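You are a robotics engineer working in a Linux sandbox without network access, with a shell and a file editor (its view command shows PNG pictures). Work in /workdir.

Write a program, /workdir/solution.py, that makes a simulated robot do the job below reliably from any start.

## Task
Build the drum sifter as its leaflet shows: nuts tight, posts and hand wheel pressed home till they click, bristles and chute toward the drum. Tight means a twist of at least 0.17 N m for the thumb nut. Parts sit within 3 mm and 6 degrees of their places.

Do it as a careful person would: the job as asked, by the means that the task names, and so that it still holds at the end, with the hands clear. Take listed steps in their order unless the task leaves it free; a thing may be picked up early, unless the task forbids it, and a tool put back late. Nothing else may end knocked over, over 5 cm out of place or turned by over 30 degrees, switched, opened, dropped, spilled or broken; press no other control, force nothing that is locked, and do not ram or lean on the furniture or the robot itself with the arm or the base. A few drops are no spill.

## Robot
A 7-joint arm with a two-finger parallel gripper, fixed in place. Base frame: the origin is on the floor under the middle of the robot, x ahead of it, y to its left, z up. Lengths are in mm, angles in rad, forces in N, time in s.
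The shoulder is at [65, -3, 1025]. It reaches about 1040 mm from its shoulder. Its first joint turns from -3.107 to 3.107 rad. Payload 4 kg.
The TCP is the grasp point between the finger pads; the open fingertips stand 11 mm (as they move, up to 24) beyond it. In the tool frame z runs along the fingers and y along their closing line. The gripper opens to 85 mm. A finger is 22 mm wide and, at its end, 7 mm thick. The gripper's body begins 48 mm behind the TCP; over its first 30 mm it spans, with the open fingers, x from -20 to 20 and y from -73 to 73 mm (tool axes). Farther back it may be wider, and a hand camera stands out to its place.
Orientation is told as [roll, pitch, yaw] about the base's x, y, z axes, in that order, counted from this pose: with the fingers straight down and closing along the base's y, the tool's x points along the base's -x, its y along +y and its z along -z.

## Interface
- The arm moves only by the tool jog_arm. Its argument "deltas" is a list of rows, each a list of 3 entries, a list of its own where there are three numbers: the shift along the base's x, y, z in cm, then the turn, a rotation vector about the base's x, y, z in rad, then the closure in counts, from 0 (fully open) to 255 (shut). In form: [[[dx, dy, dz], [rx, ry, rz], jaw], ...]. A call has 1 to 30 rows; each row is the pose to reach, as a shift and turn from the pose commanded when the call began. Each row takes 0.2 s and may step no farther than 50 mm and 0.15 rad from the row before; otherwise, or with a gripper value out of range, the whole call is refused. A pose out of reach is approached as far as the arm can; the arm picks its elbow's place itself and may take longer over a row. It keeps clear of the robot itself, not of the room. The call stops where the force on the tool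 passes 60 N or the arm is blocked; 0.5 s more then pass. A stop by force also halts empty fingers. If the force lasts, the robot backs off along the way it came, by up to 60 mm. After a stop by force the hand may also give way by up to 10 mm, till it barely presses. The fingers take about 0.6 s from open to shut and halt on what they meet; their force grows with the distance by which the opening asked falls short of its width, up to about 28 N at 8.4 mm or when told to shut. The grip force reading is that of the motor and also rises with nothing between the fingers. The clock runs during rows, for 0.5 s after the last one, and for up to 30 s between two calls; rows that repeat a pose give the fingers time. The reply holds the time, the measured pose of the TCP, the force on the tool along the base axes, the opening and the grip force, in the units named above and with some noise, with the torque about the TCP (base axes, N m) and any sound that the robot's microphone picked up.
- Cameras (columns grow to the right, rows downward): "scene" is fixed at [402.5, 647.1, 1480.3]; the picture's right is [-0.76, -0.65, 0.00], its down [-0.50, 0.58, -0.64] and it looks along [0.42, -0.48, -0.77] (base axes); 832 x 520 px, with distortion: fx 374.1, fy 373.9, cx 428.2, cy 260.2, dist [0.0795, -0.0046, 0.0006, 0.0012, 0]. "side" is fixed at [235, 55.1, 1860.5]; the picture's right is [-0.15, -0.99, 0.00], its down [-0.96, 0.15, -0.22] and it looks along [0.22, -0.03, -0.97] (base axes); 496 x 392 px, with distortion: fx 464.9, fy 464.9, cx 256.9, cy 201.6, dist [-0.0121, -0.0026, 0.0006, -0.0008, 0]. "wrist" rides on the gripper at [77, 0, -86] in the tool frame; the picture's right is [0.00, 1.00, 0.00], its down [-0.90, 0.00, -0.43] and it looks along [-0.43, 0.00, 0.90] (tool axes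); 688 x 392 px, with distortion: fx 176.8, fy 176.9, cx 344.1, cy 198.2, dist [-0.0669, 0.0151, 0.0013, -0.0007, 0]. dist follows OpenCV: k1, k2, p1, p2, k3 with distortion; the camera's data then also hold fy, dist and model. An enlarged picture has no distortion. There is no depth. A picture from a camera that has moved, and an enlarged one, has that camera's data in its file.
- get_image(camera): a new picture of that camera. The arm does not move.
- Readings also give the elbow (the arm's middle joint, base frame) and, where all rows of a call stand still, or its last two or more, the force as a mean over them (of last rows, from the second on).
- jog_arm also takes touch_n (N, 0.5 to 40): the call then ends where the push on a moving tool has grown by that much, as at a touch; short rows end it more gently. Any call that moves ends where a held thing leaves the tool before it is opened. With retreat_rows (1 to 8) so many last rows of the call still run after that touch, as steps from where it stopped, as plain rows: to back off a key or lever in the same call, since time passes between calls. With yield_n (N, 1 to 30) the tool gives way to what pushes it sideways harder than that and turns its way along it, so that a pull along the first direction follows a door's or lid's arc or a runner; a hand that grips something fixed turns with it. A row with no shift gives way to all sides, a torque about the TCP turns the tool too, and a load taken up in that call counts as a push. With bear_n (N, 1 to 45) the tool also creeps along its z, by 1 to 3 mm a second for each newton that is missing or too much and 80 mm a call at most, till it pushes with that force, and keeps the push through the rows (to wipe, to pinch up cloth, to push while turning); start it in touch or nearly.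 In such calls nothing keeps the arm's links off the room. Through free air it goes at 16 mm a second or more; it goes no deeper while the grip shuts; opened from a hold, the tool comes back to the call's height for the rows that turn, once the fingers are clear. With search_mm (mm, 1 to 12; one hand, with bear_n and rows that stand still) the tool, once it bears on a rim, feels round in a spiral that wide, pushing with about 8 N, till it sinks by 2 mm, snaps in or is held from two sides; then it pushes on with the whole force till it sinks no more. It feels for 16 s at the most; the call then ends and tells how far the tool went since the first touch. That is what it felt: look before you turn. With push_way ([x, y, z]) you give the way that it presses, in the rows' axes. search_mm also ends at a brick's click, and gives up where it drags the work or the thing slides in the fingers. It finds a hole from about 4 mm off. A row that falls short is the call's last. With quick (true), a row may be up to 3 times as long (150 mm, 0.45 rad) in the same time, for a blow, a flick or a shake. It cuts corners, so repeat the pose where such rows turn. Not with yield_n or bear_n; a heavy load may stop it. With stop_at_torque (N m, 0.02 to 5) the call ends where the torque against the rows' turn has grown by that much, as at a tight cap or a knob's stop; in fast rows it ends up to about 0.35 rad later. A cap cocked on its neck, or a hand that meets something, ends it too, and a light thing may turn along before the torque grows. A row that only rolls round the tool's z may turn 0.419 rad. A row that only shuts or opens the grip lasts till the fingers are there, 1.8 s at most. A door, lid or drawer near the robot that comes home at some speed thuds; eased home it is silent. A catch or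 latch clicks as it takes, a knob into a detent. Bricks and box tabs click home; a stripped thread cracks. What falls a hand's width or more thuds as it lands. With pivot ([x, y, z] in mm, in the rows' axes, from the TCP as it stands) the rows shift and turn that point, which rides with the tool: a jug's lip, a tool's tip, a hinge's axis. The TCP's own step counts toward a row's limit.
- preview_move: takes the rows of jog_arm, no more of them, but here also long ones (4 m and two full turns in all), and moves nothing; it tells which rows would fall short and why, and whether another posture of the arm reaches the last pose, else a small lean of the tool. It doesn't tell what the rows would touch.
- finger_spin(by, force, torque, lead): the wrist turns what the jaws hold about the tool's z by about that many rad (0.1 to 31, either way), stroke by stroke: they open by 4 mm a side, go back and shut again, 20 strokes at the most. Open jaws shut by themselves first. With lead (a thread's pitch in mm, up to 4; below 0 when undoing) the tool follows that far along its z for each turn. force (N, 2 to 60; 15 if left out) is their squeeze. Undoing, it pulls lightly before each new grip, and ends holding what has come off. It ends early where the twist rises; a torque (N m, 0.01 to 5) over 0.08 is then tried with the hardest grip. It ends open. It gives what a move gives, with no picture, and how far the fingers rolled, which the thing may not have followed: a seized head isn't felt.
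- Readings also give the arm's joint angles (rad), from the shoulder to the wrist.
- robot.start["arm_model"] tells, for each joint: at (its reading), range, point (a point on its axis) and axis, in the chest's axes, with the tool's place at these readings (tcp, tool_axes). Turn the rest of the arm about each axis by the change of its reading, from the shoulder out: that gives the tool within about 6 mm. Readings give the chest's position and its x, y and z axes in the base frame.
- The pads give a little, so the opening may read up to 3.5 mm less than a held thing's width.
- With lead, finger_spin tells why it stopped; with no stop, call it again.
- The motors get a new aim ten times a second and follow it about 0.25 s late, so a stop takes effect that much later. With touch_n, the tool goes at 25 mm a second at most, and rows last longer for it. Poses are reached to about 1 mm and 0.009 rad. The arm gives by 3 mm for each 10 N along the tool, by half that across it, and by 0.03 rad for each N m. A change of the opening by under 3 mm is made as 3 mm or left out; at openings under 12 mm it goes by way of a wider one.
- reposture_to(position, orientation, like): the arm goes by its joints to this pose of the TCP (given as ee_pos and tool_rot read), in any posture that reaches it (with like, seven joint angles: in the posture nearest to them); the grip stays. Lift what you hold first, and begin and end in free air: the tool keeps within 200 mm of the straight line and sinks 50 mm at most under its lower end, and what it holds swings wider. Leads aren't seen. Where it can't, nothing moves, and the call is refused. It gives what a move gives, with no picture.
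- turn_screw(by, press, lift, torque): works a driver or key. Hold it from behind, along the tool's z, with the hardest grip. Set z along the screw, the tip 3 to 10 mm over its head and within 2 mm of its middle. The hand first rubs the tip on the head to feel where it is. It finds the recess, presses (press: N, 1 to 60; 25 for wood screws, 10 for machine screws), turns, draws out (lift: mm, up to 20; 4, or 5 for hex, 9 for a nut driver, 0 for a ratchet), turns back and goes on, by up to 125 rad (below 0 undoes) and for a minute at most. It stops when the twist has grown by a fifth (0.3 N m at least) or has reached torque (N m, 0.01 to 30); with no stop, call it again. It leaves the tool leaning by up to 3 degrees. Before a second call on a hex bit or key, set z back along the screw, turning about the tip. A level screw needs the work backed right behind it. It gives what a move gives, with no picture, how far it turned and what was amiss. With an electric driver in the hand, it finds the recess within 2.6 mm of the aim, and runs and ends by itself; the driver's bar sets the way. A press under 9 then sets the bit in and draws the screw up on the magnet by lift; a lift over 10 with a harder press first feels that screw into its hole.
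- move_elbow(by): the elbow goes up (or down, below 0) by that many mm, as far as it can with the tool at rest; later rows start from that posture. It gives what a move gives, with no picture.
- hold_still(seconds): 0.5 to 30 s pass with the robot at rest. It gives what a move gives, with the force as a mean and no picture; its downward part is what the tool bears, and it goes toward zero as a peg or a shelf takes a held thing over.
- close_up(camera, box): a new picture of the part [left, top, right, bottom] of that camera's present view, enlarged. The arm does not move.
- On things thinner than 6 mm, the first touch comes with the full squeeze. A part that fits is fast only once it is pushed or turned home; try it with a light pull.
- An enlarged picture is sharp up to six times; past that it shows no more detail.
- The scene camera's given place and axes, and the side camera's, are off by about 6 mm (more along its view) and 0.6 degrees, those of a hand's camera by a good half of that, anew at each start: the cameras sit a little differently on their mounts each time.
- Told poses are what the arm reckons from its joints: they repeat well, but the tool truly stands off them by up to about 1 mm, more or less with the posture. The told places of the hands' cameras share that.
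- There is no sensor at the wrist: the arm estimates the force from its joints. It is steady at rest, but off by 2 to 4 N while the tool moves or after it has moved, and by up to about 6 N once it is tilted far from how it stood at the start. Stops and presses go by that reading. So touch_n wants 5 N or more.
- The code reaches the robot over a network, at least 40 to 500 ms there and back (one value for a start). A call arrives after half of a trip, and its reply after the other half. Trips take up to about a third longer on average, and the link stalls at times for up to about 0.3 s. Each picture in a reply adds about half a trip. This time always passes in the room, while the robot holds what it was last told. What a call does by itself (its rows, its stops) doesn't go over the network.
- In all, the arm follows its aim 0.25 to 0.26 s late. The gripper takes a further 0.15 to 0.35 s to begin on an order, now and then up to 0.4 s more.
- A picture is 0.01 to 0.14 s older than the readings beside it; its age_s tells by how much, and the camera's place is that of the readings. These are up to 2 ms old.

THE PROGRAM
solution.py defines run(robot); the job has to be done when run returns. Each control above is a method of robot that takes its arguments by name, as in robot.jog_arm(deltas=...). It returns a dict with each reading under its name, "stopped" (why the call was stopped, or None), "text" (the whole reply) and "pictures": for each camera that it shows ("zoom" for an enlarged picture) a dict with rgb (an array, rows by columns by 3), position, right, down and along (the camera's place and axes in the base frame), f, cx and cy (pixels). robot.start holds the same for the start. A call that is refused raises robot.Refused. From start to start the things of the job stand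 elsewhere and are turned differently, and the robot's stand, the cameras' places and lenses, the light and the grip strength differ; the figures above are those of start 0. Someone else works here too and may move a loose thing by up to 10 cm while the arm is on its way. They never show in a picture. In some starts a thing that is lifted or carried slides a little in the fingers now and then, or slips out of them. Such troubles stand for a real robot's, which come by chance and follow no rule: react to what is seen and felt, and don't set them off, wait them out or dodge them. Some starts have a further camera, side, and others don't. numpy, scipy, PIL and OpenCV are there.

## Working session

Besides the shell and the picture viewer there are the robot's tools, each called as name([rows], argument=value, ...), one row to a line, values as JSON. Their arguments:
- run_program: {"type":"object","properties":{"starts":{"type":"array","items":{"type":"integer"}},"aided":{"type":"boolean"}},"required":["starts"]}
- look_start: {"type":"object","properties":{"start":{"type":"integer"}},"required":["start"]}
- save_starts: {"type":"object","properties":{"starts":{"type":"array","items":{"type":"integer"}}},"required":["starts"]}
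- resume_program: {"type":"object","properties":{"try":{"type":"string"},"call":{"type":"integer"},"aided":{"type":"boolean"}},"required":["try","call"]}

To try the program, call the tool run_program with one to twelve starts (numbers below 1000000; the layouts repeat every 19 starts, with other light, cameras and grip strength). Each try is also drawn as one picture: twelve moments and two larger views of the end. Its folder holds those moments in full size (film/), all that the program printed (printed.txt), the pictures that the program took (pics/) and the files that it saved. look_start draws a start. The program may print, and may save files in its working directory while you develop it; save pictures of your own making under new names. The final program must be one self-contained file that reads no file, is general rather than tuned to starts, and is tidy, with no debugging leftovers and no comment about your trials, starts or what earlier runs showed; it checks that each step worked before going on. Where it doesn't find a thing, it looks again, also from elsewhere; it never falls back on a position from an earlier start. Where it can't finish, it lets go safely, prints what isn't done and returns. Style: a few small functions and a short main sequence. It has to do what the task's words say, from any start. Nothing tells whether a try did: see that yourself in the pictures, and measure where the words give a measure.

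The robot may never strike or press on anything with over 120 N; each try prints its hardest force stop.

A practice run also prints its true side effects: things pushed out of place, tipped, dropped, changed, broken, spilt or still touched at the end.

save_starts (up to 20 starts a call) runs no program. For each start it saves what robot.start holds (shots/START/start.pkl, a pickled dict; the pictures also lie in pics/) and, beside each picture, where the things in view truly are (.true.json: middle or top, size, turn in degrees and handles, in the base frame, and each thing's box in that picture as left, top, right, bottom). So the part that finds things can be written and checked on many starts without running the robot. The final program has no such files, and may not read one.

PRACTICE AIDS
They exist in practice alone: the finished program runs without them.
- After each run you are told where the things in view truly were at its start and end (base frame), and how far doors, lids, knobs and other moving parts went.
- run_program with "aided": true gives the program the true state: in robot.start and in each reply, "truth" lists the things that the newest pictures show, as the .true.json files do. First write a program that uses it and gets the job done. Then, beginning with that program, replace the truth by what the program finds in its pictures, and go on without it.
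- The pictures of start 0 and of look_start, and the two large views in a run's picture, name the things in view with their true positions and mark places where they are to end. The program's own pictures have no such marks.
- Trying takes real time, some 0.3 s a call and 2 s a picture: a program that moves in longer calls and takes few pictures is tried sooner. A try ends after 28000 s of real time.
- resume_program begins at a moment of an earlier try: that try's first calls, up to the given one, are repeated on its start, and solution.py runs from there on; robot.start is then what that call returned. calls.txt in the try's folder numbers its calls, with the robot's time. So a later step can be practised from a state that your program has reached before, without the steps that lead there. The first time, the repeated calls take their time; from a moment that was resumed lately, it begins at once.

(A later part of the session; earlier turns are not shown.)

```bash
cd /workdir && sed -n 330,720p solution.py
```

```text
        along = np.arange(-reach - 2, reach + 3.0)
        grid = (uv[:, None, None] + along[:, None, None] * normal[:, None, None]
                + np.array([[-1.2], [0], [1.2]]) * (normal[:, ::-1] * [1, -1])[:, None, None])
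        lines = cv2.remap(self.log, grid.astype('f4').reshape(len(uv), -1, 2), None, cv2.INTER_LINEAR,
                          borderMode=cv2.BORDER_REPLICATE).reshape(len(uv), len(along), 3, 3).mean(2)
        slope = norm(lines[:, 2:] - lines[:, :-2], axis=2)
        a, b, c = slope[:, :-2], slope[:, 1:-1], slope[:, 2:]
        offset = along[2:-2] + np.clip(0.5 * (a - c) / np.minimum(a - 2 * b + c, -1e-6), -0.5, 0.5)
        return offset, np.where((b > a) & (b >= c), b * b / (b * b + 0.12 ** 2), 0)


def hidden(points, quads):
    """Which points lie behind some quad, seen from the origin."""
    normal = unit(areas(quads))
    level = (normal * quads[:, 0]).sum(1)
    quads, normal, level = (a[level < 0].astype('f4') for a in (quads, normal, level))
    points = points.T.astype('f4')
    covered = normal @ points < level[:, None] - 0.8
    for k in range(4):
        covered &= np.cross(quads[:, k], quads[:, (k + 1) % 4]) @ points <= 0
    return covered.any(0)


def in_sight(shape, view, M, points, facing):
    """Indices of the points that the view shows of the shape at M in its axes, thinned out as they face it less."""
    points = apply(M, points)
    index = np.flatnonzero((facing > np.arange(len(points)) * 0.618 % 1) & view.shows(points))
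    return index[~hidden(points[index], np.concatenate([apply(M, shape.quads), view.screens]))]


def outline(shape, view, M):
    """The edge points in sight, their pixels, and the directions across the edges there."""
    rays = unit(inv(M)[:3, 3] - shape.edge)
    a, b = np.einsum('nkj,nj->kn', shape.normals, rays) > 0
    facing = np.where(shape.sharp, a | b, a != b) * 1.2 * norm(np.cross(rays, shape.tangent), axis=1)
    index = in_sight(shape, view, M, shape.edge, facing)
    points = shape.edge[index]
    uv = view.pixels(apply(M, points))
    return points, uv, unit(view.pixels(apply(M, points + 0.1 * shape.tangent[index])) - uv)[:, ::-1] * [1, -1]


def fit(sightings, place, spread, reaches=(6, 3, 2)):
    """The parameters x at which the edges of (shape, view) pairs, put at place(x), match their pictures."""
    spread = np.array(spread, float) + 1e-6
    x = np.zeros(len(spread))
    for reach in reaches:
        seen = [(k, view, *outline(shape, view, M)) for k, ((shape, view), M) in enumerate(zip(sightings, place(x)))]
        seen = [item for item in seen if len(item[2])]
        if not seen:
            break

        def moved(x):
            M = place(x)
            return np.concatenate([((view.pixels(apply(M[k], points)) - uv) * normal).sum(1)
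                                   for k, view, points, uv, normal in seen])
        offset, weight = map(np.concatenate, zip(*[view.steps(uv, n, reach + 1) for _, view, _, uv, n in seen]))
        now = moved(x)
        slopes = np.array([(moved(x + 1e-3 * step) - now) / 1e-3 for step in np.diag(spread)]).T
        for blur in np.geomspace(reach / 2, max(reach / 6, 0.7), 8):
            error = offset - moved(x)[:, None]
            share = weight * np.exp(-0.5 * (error / blur) ** 2)
            share /= (share.sum(1, keepdims=True) + 0.15) * 8 * blur ** 2
            stiffness = (slopes.T * share.sum(1)) @ slopes + np.eye(len(x))
            x = x + spread * np.linalg.solve(stiffness, slopes.T @ (share * error).sum(1) - x / spread)
    return x


def refine(shape, T, views, spread, frame=None, reaches=(6, 3, 2)):
    """Fits a pose; spread tells how far it may shift and turn in the axes of a frame, by default about its middle."""
    frame = shift(*apply(T, shape.centre)) if frame is None else frame
    eyes, inner = np.reshape([inv(view.camera) @ frame for view in views], (-1, 4, 4)), inv(frame) @ T
    x = fit([(shape, view) for view in views], lambda x: eyes @ (nudge(x) @ inner), spread, reaches)
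    return frame @ nudge(x) @ inner


# ---------------------------------------------------------------- finding shapes

RESTS = np.array([turn(), turn(x=pi), turn(x=pi / 2), turn(x=-pi / 2), turn(y=pi / 2), turn(y=-pi / 2)])
FLIPS = product(steps_about('z', 4), RESTS)


def lowest(shape, poses):
    return (poses[..., 2, :3] @ shape.corners.T).min(-1) + poses[..., 2, 3]


def guesses(shape, view, levels):
    """Poses at rest on one of the levels that put a painted point on a pixel of the shape's colour."""
    uv = RANDOM.permutation(np.argwhere(view.spots(shape) ** 2 > RANDOM.random(view.rgb.shape[:2]))[:, ::-1])[:12000]
    n, eye = len(uv), view.camera[:3, 3]
    angles = RANDOM.normal(size=(n, 3)) * [0.3, 0.3, 0] * (RANDOM.random((n, 1)) < 0.2 * shape.tips)
    T = nudge(np.c_[np.zeros((n, 3)), angles]) @ nudge(np.c_[np.zeros((n, 5)), RANDOM.uniform(-pi, pi, n)])
    T = T @ RESTS[RANDOM.choice(6, n, p=[0.5] + [0.1] * 5) * shape.tips]
    T[:, 2, 3] = RANDOM.choice(levels, n) - lowest(shape, T)
    spots = ((T[:, 2, :3] @ shape.paint_normal.T > shape.least_up) * RANDOM.random((n, len(shape.paint)))).argmax(1)
    points = np.einsum('nij,nj->ni', T[:, :3, :3], shape.paint[spots]) + T[:, :3, 3]
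    rays = np.c_[(uv - view.middle) / view.f, np.ones(n)] @ view.camera[:3, :3].T
    points -= eye + rays * ((points[:, 2] - eye[2]) / np.minimum(rays[:, 2], -0.1))[:, None]
    T[:, :2, 3] = -points[:, :2]
    return T[view.bares(shape, T)]


def mean_of(values, shown, chosen):
    return (values * chosen).sum(1) / ((shown * chosen).sum(1) + 2)


def rate(shape, poses, views, blur):
    """How well each of many poses agrees with the pictures: edges along its own, its colour within and not around."""
    if len(poses) > 1500:
        return np.concatenate([rate(shape, half, views, blur) for half in np.array_split(poses, 2)])
    total, weight = np.zeros((2, len(poses)))
    edge, normals, sharp = shape.edge[shape.few], shape.normals[shape.few], shape.sharp[shape.few]
    points = np.concatenate([edge, edge + shape.tangent[shape.few], edge + 6 * unit(normals.sum(1)), shape.paint])
    points, cuts = np.c_[points, np.ones(len(points))].T.astype('f4'), len(edge) * np.arange(1, 4)
    for view in views:
        near = view.bares(shape, poses)
        if not near.any():
            continue
        M = (inv(view.camera) @ poses[near]).astype('f4')
        eye = -np.einsum('nji,nj->ni', M[:, :3, :3], M[:, :3, 3])
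        uv, ahead, around, within = np.split(view.pixels((M[:, :3] @ points).transpose(0, 2, 1)), cuts, 1)
        (cos2, sin2, _, shown), around, within = (
            sample(view.clues(shape, blur), at).transpose(2, 0, 1) * np.float32(0.001) for at in (uv, around, within))
        a, b, facing = (eye @ n.T > (n * p).sum(1) for n, p in
                        [(normals[:, 0], edge), (normals[:, 1], edge), (shape.paint_normal, shape.paint)])
        dx, dy = (ahead - uv).transpose(2, 0, 1)
        match = np.maximum((cos2 * (dy * dy - dx * dx) - 2 * sin2 * dx * dy) / (dx * dx + dy * dy + 1e-6), -0.2)
        colour = (mean_of(*within[2:], facing & (poses[near, 2, :3] @ shape.paint_normal.T > shape.least_up))
                  - 0.8 * mean_of(*around[2:], (a != b) & shape.painted[shape.few]))
        total[near] += shown.mean(1) * colour.clip(0) * (mean_of(match, shown, np.where(sharp, a | b, a != b)) + blur / 20)
        weight[near] += shown.mean(1)
    return total / (weight + 1.5)


def distinct(shape, poses, scores, count):
    """The best poses, no two of which look alike."""
    R = poses[:, :3, :3]
    spread = R @ np.cov(shape.edge.T) @ R.transpose(0, 2, 1) / shape.radius
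    marks = np.c_[middles(shape, poses), place_of(poses, shape.paint.mean(0)), spread.reshape(-1, 9)]
    order, kept = np.argsort(-scores), []
    while len(order) and len(kept) < count:
        kept.append(order[0])
        order = order[norm(marks[order] - marks[order[0]], axis=1) > shape.radius / 6 + 1]
    return poses[kept]


def climb(shape, poses, views, levels, freedom, frame=np.eye(4)):
    """Shakes the poses, ever less, and keeps what rates better; freedom tells how often along and about a frame's axes."""
    for size in np.geomspace(1, 0.1, 14) * (3 + shape.radius / 6):
        steps = RANDOM.normal(size=(len(poses), 24, 6)) * size * np.repeat([1, 1.5 / shape.radius], 3)
        steps *= RANDOM.random(steps.shape) < freedom
        steps[:, 0] = 0
        motions, centres = about(shift(*-place_of(frame)) @ frame, nudge(steps)), middles(shape, poses)[:, None]
        motions[..., :3, 3] += centres - (motions[..., :3, :3] @ centres[..., None])[..., 0]
        trials = motions @ poses[:, None]
        low = lowest(shape, trials)
        trials[..., 2, 3] += np.clip(low, min(levels) - 3, max(levels) + 5) - low
        scores = rate(shape, trials.reshape(-1, 4, 4), views, 3 if size > 2.5 else 1.5).reshape(len(poses), -1)
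        poses = trials[np.arange(len(poses)), scores.argmax(1)]
    return poses, scores.max(1)


def support(shape, T, views, trust=0.2):
    """From 0 to 1: how far the pictures bear out the edges and, where it isn't taken on trust, the colour."""
    scores, weights = [], []
    for view in views:
        M = inv(view.camera) @ T
        points, uv, normal = outline(shape, view, M)
        facing = 1.5 * (unit(inv(M)[:3, 3] - shape.paint) * shape.paint_normal).sum(1)
        paint = shape.paint[in_sight(shape, view, M, shape.paint, facing * (shape.paint_normal @ T[2, :3] > shape.least_up))]
        if len(points) > 5:
            tint = sample(view.clues(shape, 1.5), view.pixels(apply(M, paint))[None])[..., 2].mean() if len(paint) else 0
            offset, weight = view.steps(uv, normal, 3)
            match = (weight * np.exp(-0.5 * (offset / (0.5 + 0.4 * view.f / norm(middles(shape, M)))) ** 2)).max(1)
            scores.append(match.mean() * min(trust + tint / 1000, 1))
            weights.append(len(points) / shape.sharp.sum())
    return np.dot(scores, weights) / (sum(weights) + 0.1)


def settle(shape, T, views):
    """The fitted pose and its support; the shape is taken to rest on a face unless the pictures say otherwise."""
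    views = [view for view in views if view.shows(middles(shape, inv(view.camera) @ T), shape.radius / 2)]
    free = refine(shape, T, views, [4, 4, 4] + [4 / shape.radius * shape.tips] * 2 + [4 / shape.radius])
    axes = np.concatenate([free[:3, :3].T, -free[:3, :3].T])
    level = about(shift(*middles(shape, free)), swing(axes[axes[:, 2].argmax()], UP)) @ free
    level = refine(shape, level, views, [2, 2, 2, 0, 0, 2 / shape.radius], reaches=(4, 2))
    found = (level, support(shape, level, views)), (free, support(shape, free, views) * (0.98 - 2.5 / shape.radius))
    return max(found, key=lambda f: f[1])


def find(shape, views, levels, odds):
    """The best pose by support and odds, and its score."""
    batches = (guesses(shape, view, levels) for view in views)
    poses = RANDOM.permutation(np.concatenate([batch[odds(batch) > 0] for batch in batches]))[:15000]
    if not len(poses):
        return None, 0
    freedom = [0.6, 0.6, 0.3, 0.3 * shape.tips, 0.3 * shape.tips, 0.6]
    poses, scores = climb(shape, distinct(shape, poses, rate(shape, poses, views, 3), 40), views, levels, freedom)
    flips = about(shift(*shape.paint.mean(0)), FLIPS if shape.tips else FLIPS[::6])
    poses = product(distinct(shape, poses, scores * odds(poses), 6), flips)
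    poses, scores = climb(shape, distinct(shape, poses, rate(shape, poses, views, 3), 24), views, levels, freedom)

    def best_of(starts):
        found = [settle(shape, T, views) for T in starts]
        return max(((T, score * odds(T[None])[0]) for T, score in found), key=lambda f: f[1])
    best = best_of(distinct(shape, poses, scores * odds(poses), 5))
    turned_over = best_of([best[0] @ about(shift(*shape.heart), turn(x=pi))]) if shape.tips else best
    for view in views:
        view.maps.clear()
    return max(best, turned_over, key=lambda f: f[1])


def sharpness(shape, T, view):
    """How much better the edges match than they would a little to either side, as they might in any busy picture."""
    points, uv, normal = outline(shape, view, inv(view.camera) @ T)
    if not len(points):
        return 0
    offset, weight = view.steps(uv, normal, 10)
    match = [(weight * np.exp(-0.5 * ((offset - k) / 1.2) ** 2)).max(1).sum() for k in (0, -8, -4, 4, 8)]
    return (match[0] - 0.7 * np.mean(match[1:])) / (len(points) + 20)


def find_held(shape, T, view, pads, skew):
    """The pose and match of a thing that was at T between the pads; it may have slid, swung, or stayed askew."""
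    freedom, play = np.array([0.7, 0, 0.7, 0, 0.7, 0]), 3 if shape is POST else 1
    steps = RANDOM.normal(size=(4000, 6)) * [16, 0, 10, 0, 0.3, 0] * (RANDOM.random((4000, 6)) < freedom)
    poses = about(pads, nudge(steps)) @ T
    poses, scores = climb(shape, distinct(shape, poses, rate(shape, poses, [view], 6), 16), [view], (0, 9999), freedom, pads)
    slides = [shift(x, 0, z) for x in (-7, -3.5, 0, 3.5, 7) for z in range(0, 22, 3)] + [turn(*-0.8 * skew)]
    swings = product([turn(y=a) for a in np.linspace(-0.6, 0.6, 120) * play], [shift(z=z) for z in range(0, 40, 8)])
    swings = about(pads, swings) @ T
    starts = [*about(pads, np.array(slides)) @ T, *distinct(shape, poses, scores, 4),
              *distinct(shape, swings, rate(shape, swings, [view], 3), 6)]
    poses = [refine(shape, T, [view], [1.5, 0.7, 1, 0.01, 0.015, 0.01], pads, (8, 4, 2))] + [
        refine(shape, pose, [view], [3, 0.7, 3, 0.02, 0.05, 0.02], pads, (9, 5, 2)) for pose in starts]
    slips = about(inv(pads), poses @ inv(T))
    doubts = (norm(place_of(slips), axis=1) / 60) ** 2 + (norm(rotvec(slips), axis=1) / play) ** 2
    found = [(pose, sharpness(shape, pose, view) * odds) for pose, odds in zip(poses, np.r_[1, 0.91 / (1 + doubts[1:])])]
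    return max(found, key=lambda f: f[1])


def calibrate(base, views, known):
    """The error of the camera's told place, and the base's pose, that suit the views and the known (shape, view, pose)."""
    eyes, fixed = inv([view.told for view in views]), [inv(view.told) @ T for _, view, T in known]

    def place(x):
        return inv(nudge(x[:6])) @ np.array([*eyes @ base @ nudge([*x[6:9], 0, 0, x[9]]), *fixed])
    x = fit([(BASE, view) for view in views] + [sighting[:2] for sighting in known], place,
            [3] * 3 + [0.006] * 3 + [8] * 3 + [0.02], (20, 14, 9, 6, 3, 2))
    return nudge(x[:6]), base @ nudge([*x[6:9], 0, 0, x[9]])


# ---------------------------------------------------------------- the arm and its hand

DOWN = turn(y=pi)
SHOULDER, UPPER_ARM, FOREARM, WRIST, REACH = np.array([60, 0, 1025]), 420.8, 314.4, 309.5, 729
OPEN = 85.3
BAN = 1000  # the cost of what can't be done


def fingertip(width):
    """How far the fingertips stand beyond the TCP."""
    return np.sqrt(57.15 ** 2 - (width / 2 - 4.9) ** 2) - 32.6


def hand_boxes(width):
    """Fingers, links, body and camera in the tool's axes, each by its lower and upper bounds in x, y and z."""
    h, t = width / 2, fingertip(width)
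    finger = [(-11, 11, h, h + 7.5, t - 38, t), (-8, 8, h + 7.5, h + 13, t - 38, t - 6),
              (-14, 14, h + 2, h + 32, t - 58, t - 41), (-17.5, 17.5, 12, max(63 + h / 5, h + 32), -92, t - 55)]
    return np.array(finger + [(x0, x1, -y1, -y0, z0, z1) for x0, x1, y0, y1, z0, z1 in finger] + [
        (-20, 20, -42, 42, -103, -49), (-40, 40, -40, 40, -220, -103), (-56, -36, -12, 12, -122, -84),
        (63, 100, -13, 13, -116, -84), (36, 70, -13, 13, -128, -103), (33, 78, -46, 46, -166, -146)])


@lru_cache(None)
def hand(width):
    """The hand's walls, and points all over them."""
    lofts = [block(*box) for box in hand_boxes(width)]
    walls = np.concatenate([quads_of(loft).reshape(-1, 4, 3) for loft in lofts])
    tips = scatter(lofts[:2] + lofts[4:6], 300)[0]
    cloud = np.concatenate([np.unique(walls.reshape(-1, 3), axis=0), tips, scatter(lofts, 900)[0]])
    taper = width / 2 + 34 + 0.8 * (fingertip(width) - 50 - cloud[:, 2]).clip(0)  # the links slope toward the fingers
    cloud[:, 1] = cloud[:, 1].clip(-taper, taper)
    return Hand(walls, cloud)


Hand = namedtuple('Hand', 'walls cloud')
PADS = Shape('black', [apply(side @ shift(0, OPEN / 2, fingertip(OPEN)), block(-11, 11, 0, 7, -37.5, 0))
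                       for side in steps_about('z', 2)])


def posture(poses):
    """For tool poses: the arm's heading, the forearm's pitch, the three wrist joints and the elbow's bend."""
    x, y, z = (place_of(poses, (0, 0, -WRIST)) - SHOULDER).T
    bend = np.arccos(np.clip((x * x + y * y + z * z - UPPER_ARM ** 2 - FOREARM ** 2) / (2 * UPPER_ARM * FOREARM), -1, 1))
    pitch = np.arctan2(np.hypot(x, y), z) + np.arctan2(UPPER_ARM * np.sin(bend), FOREARM + UPPER_ARM * np.cos(bend))
    forearm = np.c_[np.arctan2(y, x), pitch]
    M = Rotation.from_euler('ZY', forearm).inv().as_matrix() @ poses[:, :3, :3]
    return np.c_[forearm, np.arctan2(M[:, 1, 2], M[:, 0, 2]), np.arccos(M[:, 2, 2].clip(-1, 1)),
                 np.arctan2(-M[:, 2, 1], M[:, 2, 0]), bend]


def strain(poses):
    """A cost that rises toward the joints' limits and the robot's mast, and is prohibitive beyond them."""
    joints = np.delete(posture(poses), 1, 1)
    excess = np.maximum([-1.5, -1.2, 0.55, -1.7, 0.55] - joints, joints - [1.5, 1.2, 1.75, 1.7, 2.25])
    excess /= [0.2, 0.7, 0.25, 0.9, 0.3]
    beyond = (joints < [-2.2, -2.6, 0.15, -2.95, 0.26]) | (joints > [2.2, 2.6, 2, 2.95, 2.52])
    return (2 * excess.clip(0) ** 2 + BAN * beyond).sum(1) + 200 * (abs(joints[:, 3]) - 2.6).clip(0)


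def within_reach(poses):
    """The same poses, drawn in toward the shoulder where the arm is too short for them."""
    poses = np.array(poses)
    arm = place_of(poses, (0, 0, -WRIST)) - SHOULDER
    excess = norm(arm[:, :2], axis=1) - np.sqrt((REACH ** 2 - arm[:, 2] ** 2).clip(0))
    poses[:, :2, 3] -= unit(arm[:, :2]) * excess.clip(0)[:, None]
    return poses


def line(start, end, step):
    """Poses straight from start to end, so many mm apart at most."""
    way = np.r_[place_of(end) - place_of(start), rotvec(end @ inv(start))]
    count = int(max(norm(way[:3]) / step, norm(way[3:]) / 0.135)) + 1
    return about(shift(*place_of(start)), nudge(np.outer(np.arange(1, count + 1) / count, way))) @ start


def route(start, end, spin, bows=np.zeros((3, 2))):
    """Poses on an arc about the shoulder, the tool turning as by its joints, of which the last is at spin.

    The bows bend the start, middle and end of the arc, outward and sideways.
    """
    poses = np.array([start, end])
    x, y, z = (place_of(poses) - SHOULDER).T
    joints = posture(poses)[:, :5]
    joints[0, 4] = np.unwrap([-spin, joints[0, 4]])[1]
    joints, bearing, radius, z = (np.linspace(*ends, 400) for ends in (joints, np.arctan2(y, x), np.hypot(x, y), z))
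    share = np.linspace(0, 1, 400)[:, None]
    outward, sideways = (share ** [1, 3, 5] * (1 - share) ** [5, 3, 1] * [15, 64, 15] @ bows).T
    radius, bearing = radius + outward, bearing + sideways / radius
    turns = Rotation.from_euler('ZY', joints[:, :2]) * Rotation.from_euler('ZYZ', joints[:, 2:] + [0, 0, pi])
    points = SHOULDER + np.c_[radius * np.cos(bearing), radius * np.sin(bearing), z]
    rows = np.maximum(norm(np.diff(points, axis=0), axis=1) / 26, (turns[1:] * turns[:-1].inv()).magnitude() / 0.12).cumsum()
    chosen = [*rows.searchsorted(np.linspace(0, rows[-1], int(rows[-1]) + 2))[:-1], -1]
    return nudge(np.c_[points, turns.as_rotvec()])[chosen]


class Arm:
    def __init__(self, robot):
        self.robot, self.closure, self.clicks = robot, 0, 0
        self.note(robot.start)
        self.lens = robot.start['pictures']['wrist']
        self.camera = inv(self.pose) @ camera_pose(self.lens)

    def note(self, reply):
        self.pose = nudge([*reply['ee_pos'], *Rotation.from_euler('xyz', reply['tool_rot']).as_rotvec()]) @ DOWN
        self.width, self.joints, self.stopped = reply['gripper_width'], reply['joint angles'], reply['stopped'] or ''
        self.clicks += bool(re.search('heard.*(snap|click)', reply['text']))

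    def follow(self, poses, **options):
        """Goes through the poses; false where the arm was stopped or fell short."""
        self.note(self.robot.jog_arm(deltas=[[*self.way_to(T), self.closure] for T in poses[:30]], **options))
        cm, rad = norm(self.way_to(poses[:30][-1]), axis=1)
        return not self.stopped and cm < 1 and rad < 0.06 and (len(poses) <= 30 or self.follow(poses[29:], **options))

    def way_to(self, T):
        return ((place_of(T) - place_of(self.pose)) / 10).tolist(), rotvec(T @ inv(self.pose)).tolist()

    def raise_elbow(self):
        if abs(self.joints[2]) > 0.4:
            self.note(self.robot.move_elbow(by=200))

    def straighten(self):
        """Brings the elbow back on top; where the arm is twisted too far for that, by way of a pose high up."""
        self.raise_elbow()
        if max(abs(self.joints[2]), abs(self.joints[4]) / 2) > 1.3:
            self.slide(shift(z=1120 - self.pose[2, 3]) @ self.pose, 45)
            rest = shift(*SHOULDER) @ turn(z=posture(self.pose[None])[0, 0].clip(-0.8, 0.8)) @ shift(420, 0, 95) @ turn(z=pi)
            heading, pitch, _, tilt, _, bend = posture(rest[None] @ DOWN)[0]
            with suppress(self.robot.Refused):
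                self.note(self.robot.reposture_to(position=place_of(rest).tolist(), orientation=rotvec(rest).tolist(),
                                                  like=[heading, pitch - bend, 0, bend, 0, tilt, 0]))

    def slide(self, target, step=20, **options):
        return self.follow(line(self.pose, within_reach([target])[0], step), **options)

    def grip(self, width):
        self.closure = int(np.clip(255 * (1 - width / OPEN), 0, 255))
        self.follow([self.pose])

    def feel(self, way, force, spiral):
```

```bash
cd /workdir && sed -n 720,1100p solution.py
```

```text
    def feel(self, way, force, spiral):
        """Presses on and feels round for the hole."""
        self.follow([self.pose] * 3, bear_n=force, search_mm=spiral, push_way=list(map(float, way)))

    def picture(self, point, radius):
        """An enlarged picture of what lies within a radius of a point."""
        x, y, z = apply(inv(self.pose @ self.camera), point)
        lens, size = self.lens, np.array(self.lens['rgb'].shape[1::-1])
        half = size / 2 * np.clip(radius / max(z, 1) * lens['f'] / (size[1] / 2), 0.2, 0.6)
        middle = np.clip(np.array([x, y]) / max(z, 1) * lens['f'] + [lens['cx'], lens['cy']], half, size - half)
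        box = np.r_[middle - half, middle + half].astype(int).tolist()
        return self.robot.close_up(camera='wrist', box=box)['pictures']['zoom']


# ---------------------------------------------------------------- what is on the table

class Relief:
    """The heights of things as seen from above, in cells of 1 mm, and the same with ever wider margins."""
    CORNER, SIZE = np.array([-300, -800]), (1800, 1500)

    def __init__(self, things, floor, clutter):
        quads = np.concatenate([apply(T, shape.quads) for shape, T in things])
        quads = quads[np.argsort(quads[..., 2].max(1))]
        self.heights, self.clutter = np.full(self.SIZE, floor, 'f4'), clutter
        for quad in quads:
            cv2.fillConvexPoly(self.heights, (quad[:, :2] - self.CORNER + 0.5).astype('i4'), max(quad[:, 2].max(), floor))

    @cached_property
    def wide(self):
        """Thin clutter is only shadows, but low wooden holders may stand anywhere unseen."""
        solid = cv2.morphologyEx(self.clutter, cv2.MORPH_OPEN, np.ones((25, 25)))
        return cv2.dilate(np.maximum(self.heights, solid.clip(solid.min() + 22)), np.ones((31, 31)))

    @cached_property
    def margins(self):
        return [cv2.dilate(self.heights, cv2.getStructuringElement(cv2.MORPH_ELLIPSE, (n, n))) for n in (1, 3, 7, 13)]

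    def depths(self, poses, points, maps):
        """For each map and pose: how far the deepest of the points lies under the heights."""
        if len(poses) > 500:
            return np.hstack([self.depths(half, points, maps) for half in np.array_split(poses, 2)])
        points = (poses[:, :3].astype('f4') @ np.c_[points, np.ones(len(points))].T.astype('f4')).transpose(0, 2, 1)
        cells = np.clip(points[..., :2] - self.CORNER + 0.5, 0, np.array(self.SIZE[::-1]) - 1).astype('i4')
        index = cells[..., 1] * self.SIZE[1] + cells[..., 0]
        return np.array([(heights.take(index) - points[..., 2]).max(1) for heights in maps])

    def crowding(self, poses, points):
        """A cost for coming near things, and a ban on running into them."""
        *depths, clutter = self.depths(poses, points, self.margins + [self.clutter])
        nearness = np.clip((np.array(depths) + [[0.5], [1.5], [2.5], [4]]) / 1.5, 0, 1)
        return BAN * (depths[0] > 2) + [40, 15, 6, 2] @ nearness + clutter.clip(0, 120) / 4


def carve(views, table):
    """Heights of unknown things: of places where no view looks through to plain wood."""
    rows, columns = np.mgrid[2:Relief.SIZE[0]:4, 2:Relief.SIZE[1]:4]
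    ground = np.dstack([columns + Relief.CORNER[0], rows + Relief.CORNER[1], np.full(rows.shape, table)])
    levels = np.arange(6, 70, 4)
    votes = np.zeros((len(levels), *rows.shape), 'f4')
    for view in views:
        busy = cv2.dilate((~view.mask('wood') | (norm(view.ridges, axis=2) > 0.3)).astype('f4'), np.ones((5, 5)))
        ballot = np.where(view.hue.any(2), 4 * busy - 3, 0).astype('f4')
        points, up = apply(inv(view.camera), ground).astype('f4'), view.camera[2, :3].astype('f4')
        for vote, level in zip(votes, levels):
            vote += sample(ballot, view.pixels(points + float(level) * up))
    heights = ((votes > 1.5) * levels[:, None, None]).max(0).astype('f4')
    return cv2.resize(heights, Relief.SIZE[::-1], interpolation=cv2.INTER_NEAREST)


class Thing:
    def __init__(self, shape):
        self.shape, self.pose, self.doubts, self.mounted = shape, None, [], False

    @property
    def middle(self):
        return middles(self.shape, self.pose)


WALL = Shape('white', [block(-900, 900, 350, 400, 0, 700)])
GAZES = product(steps_about('z', 16), [turn(x=a) @ turn(y=b) @ DOWN for a in (-0.5, 0, 0.5) for b in np.arange(-2, 3) / 4])


class Bench:
    """Knows where things are, looks for them, and takes the arm between them."""

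    def __init__(self, arm):
        self.arm, self.mount, self.table, self.wood = arm, np.eye(4), None, None
        self.base, self.leaflet, self.cradle, self.parts = Thing(BASE), Thing(LEAFLET), Thing(CRADLE), []
        self.clutter = np.full(Relief.SIZE, 170, 'f4')
        self.spot = None  # a clear place on the table: where the first part lay
        self.held, self.hold, self.move = None, None, None  # the part in the hand, its pose there and how it was taken

    @property
    def span(self):
        return self.move.grip.width if self.move else OPEN

    def things(self, *but):
        things = [self.base, self.leaflet, self.cradle, *self.parts]
        return [thing for thing in things if thing.pose is not None and thing not in but]

    def on_table(self, pose):
        return shift(*place_of(pose)[:2], self.table) @ turn(z=np.arctan2(pose[1, 0], pose[0, 0]))

    def note_cradle(self, part):
        """The drum's wooden cradle is hard to see, so it is taken to stand under the drum."""
        if part.shape is DRUM and part.pose is not None:
            self.cradle.pose = self.on_table(part.pose)

    def relief(self, *but, tray=0):
        things = [(thing.shape, thing.pose) for thing in self.things(*but, self.held)]
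        return Relief(things + [(WALL, self.base.pose)], self.table + tray, self.clutter + np.float32(self.table))

    def awkward(self, poses):
        """Strain, and a ban on taking the wrist near the wall and its rail."""
        return strain(poses) + BAN * (place_of(inv(self.base.pose) @ poses, (0, 0, -WRIST))[:, 1] > 175)

    def bulk(self):
        """Points on the hand and on what it holds, in the tool's axes."""
        load = [apply(self.hold, self.held.shape.cloud[::4])] if self.held else []
        return np.concatenate([hand(round(self.arm.width)).cloud, *load])

    def lift(self, path, relief):
        """The path raised clear of all things; with a load, no higher than that takes."""
        heights, rows, ends = path[:, 2, 3], np.arange(len(path)), [0, -1]
        wide, narrow = relief.depths(path, self.bulk(), [relief.wide, relief.margins[-1]]) + (28 if self.held else 18)
        needed = heights + wide
        needed[ends] = (heights + narrow.clip(0))[ends]
        ramps = needed - 28 * (abs(rows[:, None] - rows) - 1).clip(0)
        path[:, 2, 3] = np.maximum(heights.min() if self.held else heights, ramps.max(1))
        return within_reach(path)

    def risk(self, path):
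        """Grows with length and strain, and where a load is high, near the table's edge, or over or behind the base."""
        costs = 40 + 10 * self.awkward(path)
        if self.held:
            shape, poses = self.held.shape, inv(self.base.pose) @ path @ self.hold
            x, y, _ = middles(shape, poses).T
            costs += lowest(shape, poses) ** 2 / 100 + 3 * (2 * shape.radius - 240 - y).clip(0) + 5 * (y - 120).clip(0)
            costs += 10 * np.minimum(210 - abs(x), 120 + y).clip(0, 50)
        return costs.sum()

    def best_path(self, target):
        """The path of the least risk among ever closer tries."""
        relief, bows = self.relief(), np.zeros((3, 2))

        def bowed(bows):
            return self.lift(route(self.arm.pose, target, self.arm.joints[6], bows), relief)
        for size in np.geomspace(150, 25, 12) if self.held or self.risk(bowed(bows)) > 10 * BAN else []:
            bows = min([bows, *RANDOM.normal(bows, size, (24, 3, 2))], key=lambda bows: self.risk(bowed(bows)))
        return bowed(bows)

    def travel(self, target):
        """Goes over or round everything to the target, coming down on it from above; false where the arm was held up."""
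        arm = self.arm
        arm.straighten()
        path = self.best_path(target)
        stops = [arm.pose, path[0], *path, path[-1], *within_reach([target, target])]
        return arm.follow(np.concatenate([line(a, b, 48) for a, b in zip(stops, stops[1:])]))

    def view(self, picture, subject, *fingers):
        """A view in which all known things but the subject hide what is behind them."""
        view = View(picture, self.mount, self.wood, *fingers)
        for thing in self.things(subject):
            if not (thing.mounted and subject.doubts and subject is self.base):
                view.screen(thing.shape, thing.pose)
            if thing is self.leaflet or thing.shape.colour == subject.shape.colour:
                view.erase(thing.shape, thing.pose)
        return view

    def glance(self, subject, point, radius):
        if self.held:
            self.held.pose = self.arm.pose @ self.hold
        return self.view(self.arm.picture(point, radius), subject, apply(self.arm.pose, hand(round(self.arm.width)).walls))

    def circle(self, subject, count, distance, radius):
        """Views of a thing from several sides."""
        point, eye, relief = subject.middle, place_of(self.arm.camera), self.relief()
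        rays = np.array([[-np.sin(a), 0, np.cos(a)] for a in (-0.1, 0.3)])
        poses = shift(*point) @ product(GAZES, [shift(*-eye - distance * k * ray) for ray in rays for k in (1, 1.3, 1.7)])
        poses = poses[self.awkward(poses) < BAN]
        sights = place_of(poses, eye) - point
        hiders = np.concatenate([apply(thing.pose, thing.shape.walls) for thing in self.things(subject, self.held)])
        blocked = [hidden(point - spot[None], hiders - spot)[0] for spot in point + sights]
        cramped = relief.depths(poses, self.bulk(), [relief.wide])[0] > -20
        costs = (strain(poses) + 5 * norm(sights, axis=1) / distance + 12 * np.array(blocked) + 2 * poses[:, 2, 2]
                 + 30 * (0.75 - unit(sights)[:, 2]).clip(0) + 100 * cramped)
        views = []
        for _ in range(count):
            best = np.argmin(costs + 0.5 * abs(posture(poses) - posture(self.arm.pose[None])).sum(1))
            self.travel(poses[best])
            views.append(self.glance(subject, point, radius))
            costs += 10 * np.exp((unit(sights) @ unit(sights[best]) - 1) / 0.12)
        return views

    def sweep(self):
        """Pictures from two arcs high over the table."""
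        arcs = [(a, 340, -0.3, pi / 2) for a in range(99, -56, -22)] + [(a, 560, 0, -pi / 2) for a in range(-55, 111, 11)]
        self.arm.slide(shift(z=1065 - self.arm.pose[2, 3]) @ self.arm.pose, 45)
        pictures = []
        for heading, reach, lean, side in arcs:
            pose = shift(*SHOULDER) @ turn(z=np.radians(heading)) @ shift(reach, 0, 40) @ turn(y=lean) @ turn(z=side) @ DOWN
            self.arm.straighten()
            self.arm.follow(route(self.arm.pose, pose, self.arm.joints[6])[1:])
            pictures.append(self.arm.robot.close_up(camera='wrist', box=[172, 14, 516, 210])['pictures']['zoom'])
        return pictures

    def find_base(self, pictures):
        """Finds the base and the leaflet behind it, and learns from the base how the camera sits."""
        self.wood = wood_of(pictures)
        views = [View(picture, np.eye(4), self.wood) for picture in pictures]
        base, score = find(BASE, views, np.arange(690, 800, 10), lambda poses: poses[:, 2, 2] > 0)
        if score < 0.2:
            return False
        views = [view for view in views if view.bares(BASE, base[None])[0]]
        self.mount, self.base.pose = calibrate(base, views, [])
        self.table, views = self.base.pose[2, 3], views[::3]
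        self.leaflet.pose = find(LEAFLET, [self.view(picture, self.leaflet) for picture in pictures], [self.table + 3],
                                 lambda poses: (norm(place_of(poses) - place_of(base), axis=1) < 400)
                                 & (poses[:, :3, 1] @ base[:3, 1] > 0.95))[0]
        close = self.circle(self.base, 6, 230, 150)
        pads = View(self.arm.picture(place_of(self.arm.pose), 60), self.mount, self.wood)
        self.mount, self.base.pose = calibrate(self.base.pose, close + views, [(PADS, pads, self.arm.pose)] * 3)
        self.table = self.base.pose[2, 3]
        for view in close:
            view.camera = view.told @ self.mount
        return support(BASE, self.base.pose, close) > 0.3

    def odds(self, thing, reach):
        """A function that tells how likely poses of the thing are: resting, not within others, not taken for one."""
        shape, rests = thing.shape, self.table + np.array([0, TRAY, PLATE])
        others = [other.middle for other in self.things(thing) if other.shape is shape] + thing.doubts
        alike = KDTree(np.concatenate([[-UP]] + [apply(other.pose, other.shape.cloud) for other in self.things(thing)
                                                 if other.shape.colour == shape.colour]))
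        built = self.relief(thing, *[part for part in self.parts if thing is self.base or not part.mounted])

        def odds(poses):
            points, low = middles(shape, poses), lowest(shape, poses)
            near = norm(points - thing.middle, axis=1) < reach if reach else (
                abs(apply(inv(self.base.pose), points)[:, :2]) < [620, 340]).all(1)
            free = (alike.query(points)[0] > 7) & (built.depths(poses, shape.centre[None], [built.heights])[0] < 12)
            hover = abs(low[:, None] - rests).min(1).clip(0, 6) * (low < rests[-1] + 6)
            apart = np.all([near, free] + [norm(points - other, axis=1) > 16 for other in others], 0)
            return apart / (1 + hover ** 2 / shape.radius / 3)
        return odds

    def seek(self, thing, views, reach=None):
        """Looks for a thing within reach of where it was, or all over the table."""
        shape, odds = thing.shape, self.odds(thing, reach)
        levels, likelies = self.table + np.array([0, TRAY] if shape.tips else [0]), [thing.pose] if reach else []
        if reach and shape.tips:
            likelies.append(self.base.pose @ thing.place)
            levels = [*levels, self.table + PLATE, *lowest(shape, np.array(likelies))]
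        found = [find(shape, views, levels, odds)]
        for likely in likelies:
            pose, score = settle(shape, likely, views)
            found.append((pose, 1.07 * score * odds(pose[None])[0]))
        pose, score = max(found, key=lambda f: f[1])
        if reach and score and lowest(shape, pose) < self.table - 1:
            pose = refine(shape, shift(z=self.table - lowest(shape, pose)) @ pose, views, [2, 2, 0, 0, 0, 1 / shape.radius])
        return pose, score

    def find_parts(self, pictures, parts):
        """Finds the parts one after the other; what is left in the pictures is clutter."""
        views = [View(picture, self.mount, self.wood) for picture in pictures]
        views = [view for view in views if view.mask('wood').mean() > 0.15]
        for thing in self.things(*parts) + parts:
            if thing in parts:
                thing.pose = self.seek(thing, views)[0]
            for view in views if thing.pose is not None else []:
                view.screen(thing.shape, thing.pose)
                view.erase(thing.shape, thing.pose)
        self.clutter = carve(views, self.table)

    def confirm(self, thing):
        """Measures a thing from close by; true once it is seen where it was expected."""
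        radius = thing.shape.radius
        for _ in range(3):
            pose, score = self.seek(thing, self.circle(thing, 2, max(190, 1.6 * radius), radius + 35), radius + 40)
            if score < 0.33:
                break
            moved, thing.pose = norm(middles(thing.shape, pose) - thing.middle), pose
            if moved < 25:
                thing.doubts = []
                return True
        return False

    def locate(self, thing):
        """Measures a thing; where it isn't there, looks round from higher up, then everywhere."""
        for scope in ('close', 'wide') + ('all', 'all') * (thing is not self.base):
            if scope == 'all':
                thing.doubts += [thing.middle] * (thing.pose is not None)
                self.find_parts(self.sweep(), [thing])
            elif scope == 'wide' and thing.pose is not None:
                pose, score = self.seek(thing, self.circle(thing, 3, 330, 220), 260)
                thing.pose = pose if score > 0.25 else thing.pose
            if thing.pose is not None and self.confirm(thing):
                return True
        return False

    def track_base(self, point):
        """Follows the base, and all that is on it; returns its pose as it looks from here, or None if it has left."""
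        base, view = self.base, self.glance(self.base, point, 200)
        seen = refine(BASE, base.pose, [view], [2, 2, 0.8, 0.002, 0.002, 0.008], base.pose, (10, 6, 3, 2))
        if support(BASE, seen, [view], 1) > 0.3:
            self.move_base(seen)
            return seen
        mostly_hidden = len(outline(BASE, view, inv(view.camera) @ seen)[0]) < 180
        return base.pose if mostly_hidden else None

    def move_base(self, pose):
        self.base.pose = self.on_table(pose)
        for part in self.parts:
            part.pose = self.base.pose @ part.place if part.mounted else part.pose

    def locate_base(self):
        self.base.doubts = [-UP]
        self.locate(self.base)
        self.base.doubts = []
        self.move_base(self.base.pose)


# ---------------------------------------------------------------- the kit, and ways to take its parts

Grip = namedtuple('Grip', 'tool width cost')
Plan = namedtuple('Plan', 'cost pose grip skew aim')
SKEWS = about(shift(z=18), nudge(np.outer([0, -0.25, 0.25], np.eye(6)[3])))  # of the hand at a part; closing rights the part


def grips(centre, yaw, width, depths, cost=0, lean=np.eye(4)):
    """Tool poses at a part: pads on both sides of centre, the tips so deep past it, at all angles about the pads' axis."""
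    frames = product(shift(*centre) @ turn(z=yaw) @ lean @ steps_about('y', 24) @ DOWN, steps_about('z', 2))
    return [Grip(frame @ shift(z=depth - fingertip(width)), width, cost + 2 * k)
            for frame in frames for k, depth in enumerate(depths)]


def wall_grips(half_length):
    return [grip for centre, yaw in [((0, 47.7, 22), 0), ((half_length - 2.3, 0, 22), -pi / 2)]
            for grip in grips(centre, yaw, 3, (10,), lean=turn(x=-0.133))]


def fits_hand(shape, grip):
    """Whether only the pads touch the part, and with more than their rims."""
    points, boxes = apply(inv(grip.tool), shape.cloud), hand_boxes(grip.width + 2)
    bite = fingertip(grip.width) - points[abs(points[:, 0]) < 11, 2].min()
    return bite > 4.3 and not ((points[:, None] > boxes[:, ::2]) & (points[:, None] < boxes[:, 1::2])).all(2).any()


class Kind:
    """A kind of part: its places on the base, the turns that leave it alike, its grips and its way in.

    The last nudge, in the axes of the place, takes a keeper off the axle's collar, centres the axle by its wheel,
    or sets the holes of an overhanging part against its pins so that it can't sag.
    """

    def __init__(self, name, shape, places, twins, grips, entry, way=(0, 0, -1), last_nudge=None):
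        self.name, self.shape, self.places, self.twins = name, shape, places, twins
        self.entry, self.way, self.last_nudge = entry, np.array(way), last_nudge
        self.grips = [grip for grip in grips if fits_hand(shape, grip)]


class Part(Thing):
    def __init__(self, kind, place):
        super().__init__(kind.shape)
        self.kind, self.place, self.misses = kind, place, []


HALVES, ROUND = steps_about('z', 2), steps_about('z', 24)
KIT = [
    Kind('long pan', LONG_PAN, [shift(-36, 0, PLATE)], HALVES, wall_grips(62), 20),
    Kind('short pan', SHORT_PAN, [shift(70, 0, PLATE)], HALVES, wall_grips(30), 20),
    Kind('stand', STAND, [shift(x, 0, PLATE) for x in (120, -120)], HALVES, grips((0, 0, 80), pi / 2, 18, (12, 6))
         + [grip for z in (70, 45, 20) for grip in grips((0, 0, z), 0, 80, (6, 0, -3), 10)], 136),
    Kind('drum', DRUM, [shift(z=112)], steps_about('x', 48), grips((89.6, 0, 0), 0, 8, (13, 9), lean=turn(y=0.1))
         + grips((-90.5, 0, 0), 0, 8, (13, 9), 3, turn(y=-0.1)), 22),
    Kind('keeper', KEEPER, HALVES @ shift(120, 0, 118), about(shift(z=6), product(HALVES, RESTS[:2])),
         [grip for y in (0, -24, 24) for grip in grips((0, y, 6), pi / 2, 18, (2.5, 0, -2), abs(y))]
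         + grips((0, 0, 6), 0, 80, (2.5, 0, -2), 10)
         + [grip for y in (0, -24, 24) for grip in grips((0, y, 6), pi / 2, 12, (4, 0), 20 + abs(y), turn(x=pi / 2))],
         35, last_nudge=(1.5, 0, -1.5)),
    Kind('nut', NUT, [shift(x, y, 130) for x, y in RODS], ROUND, grips((0, 0, 10), 0, 23, (5, 2.5, 0.5)), 23),
    Kind('wheel', WHEEL, [shift(141, 0, 112) @ turn(y=pi / 2)], ROUND, grips((0, 0, 16), 0, 48, (8, 5, 2)), 31,
```

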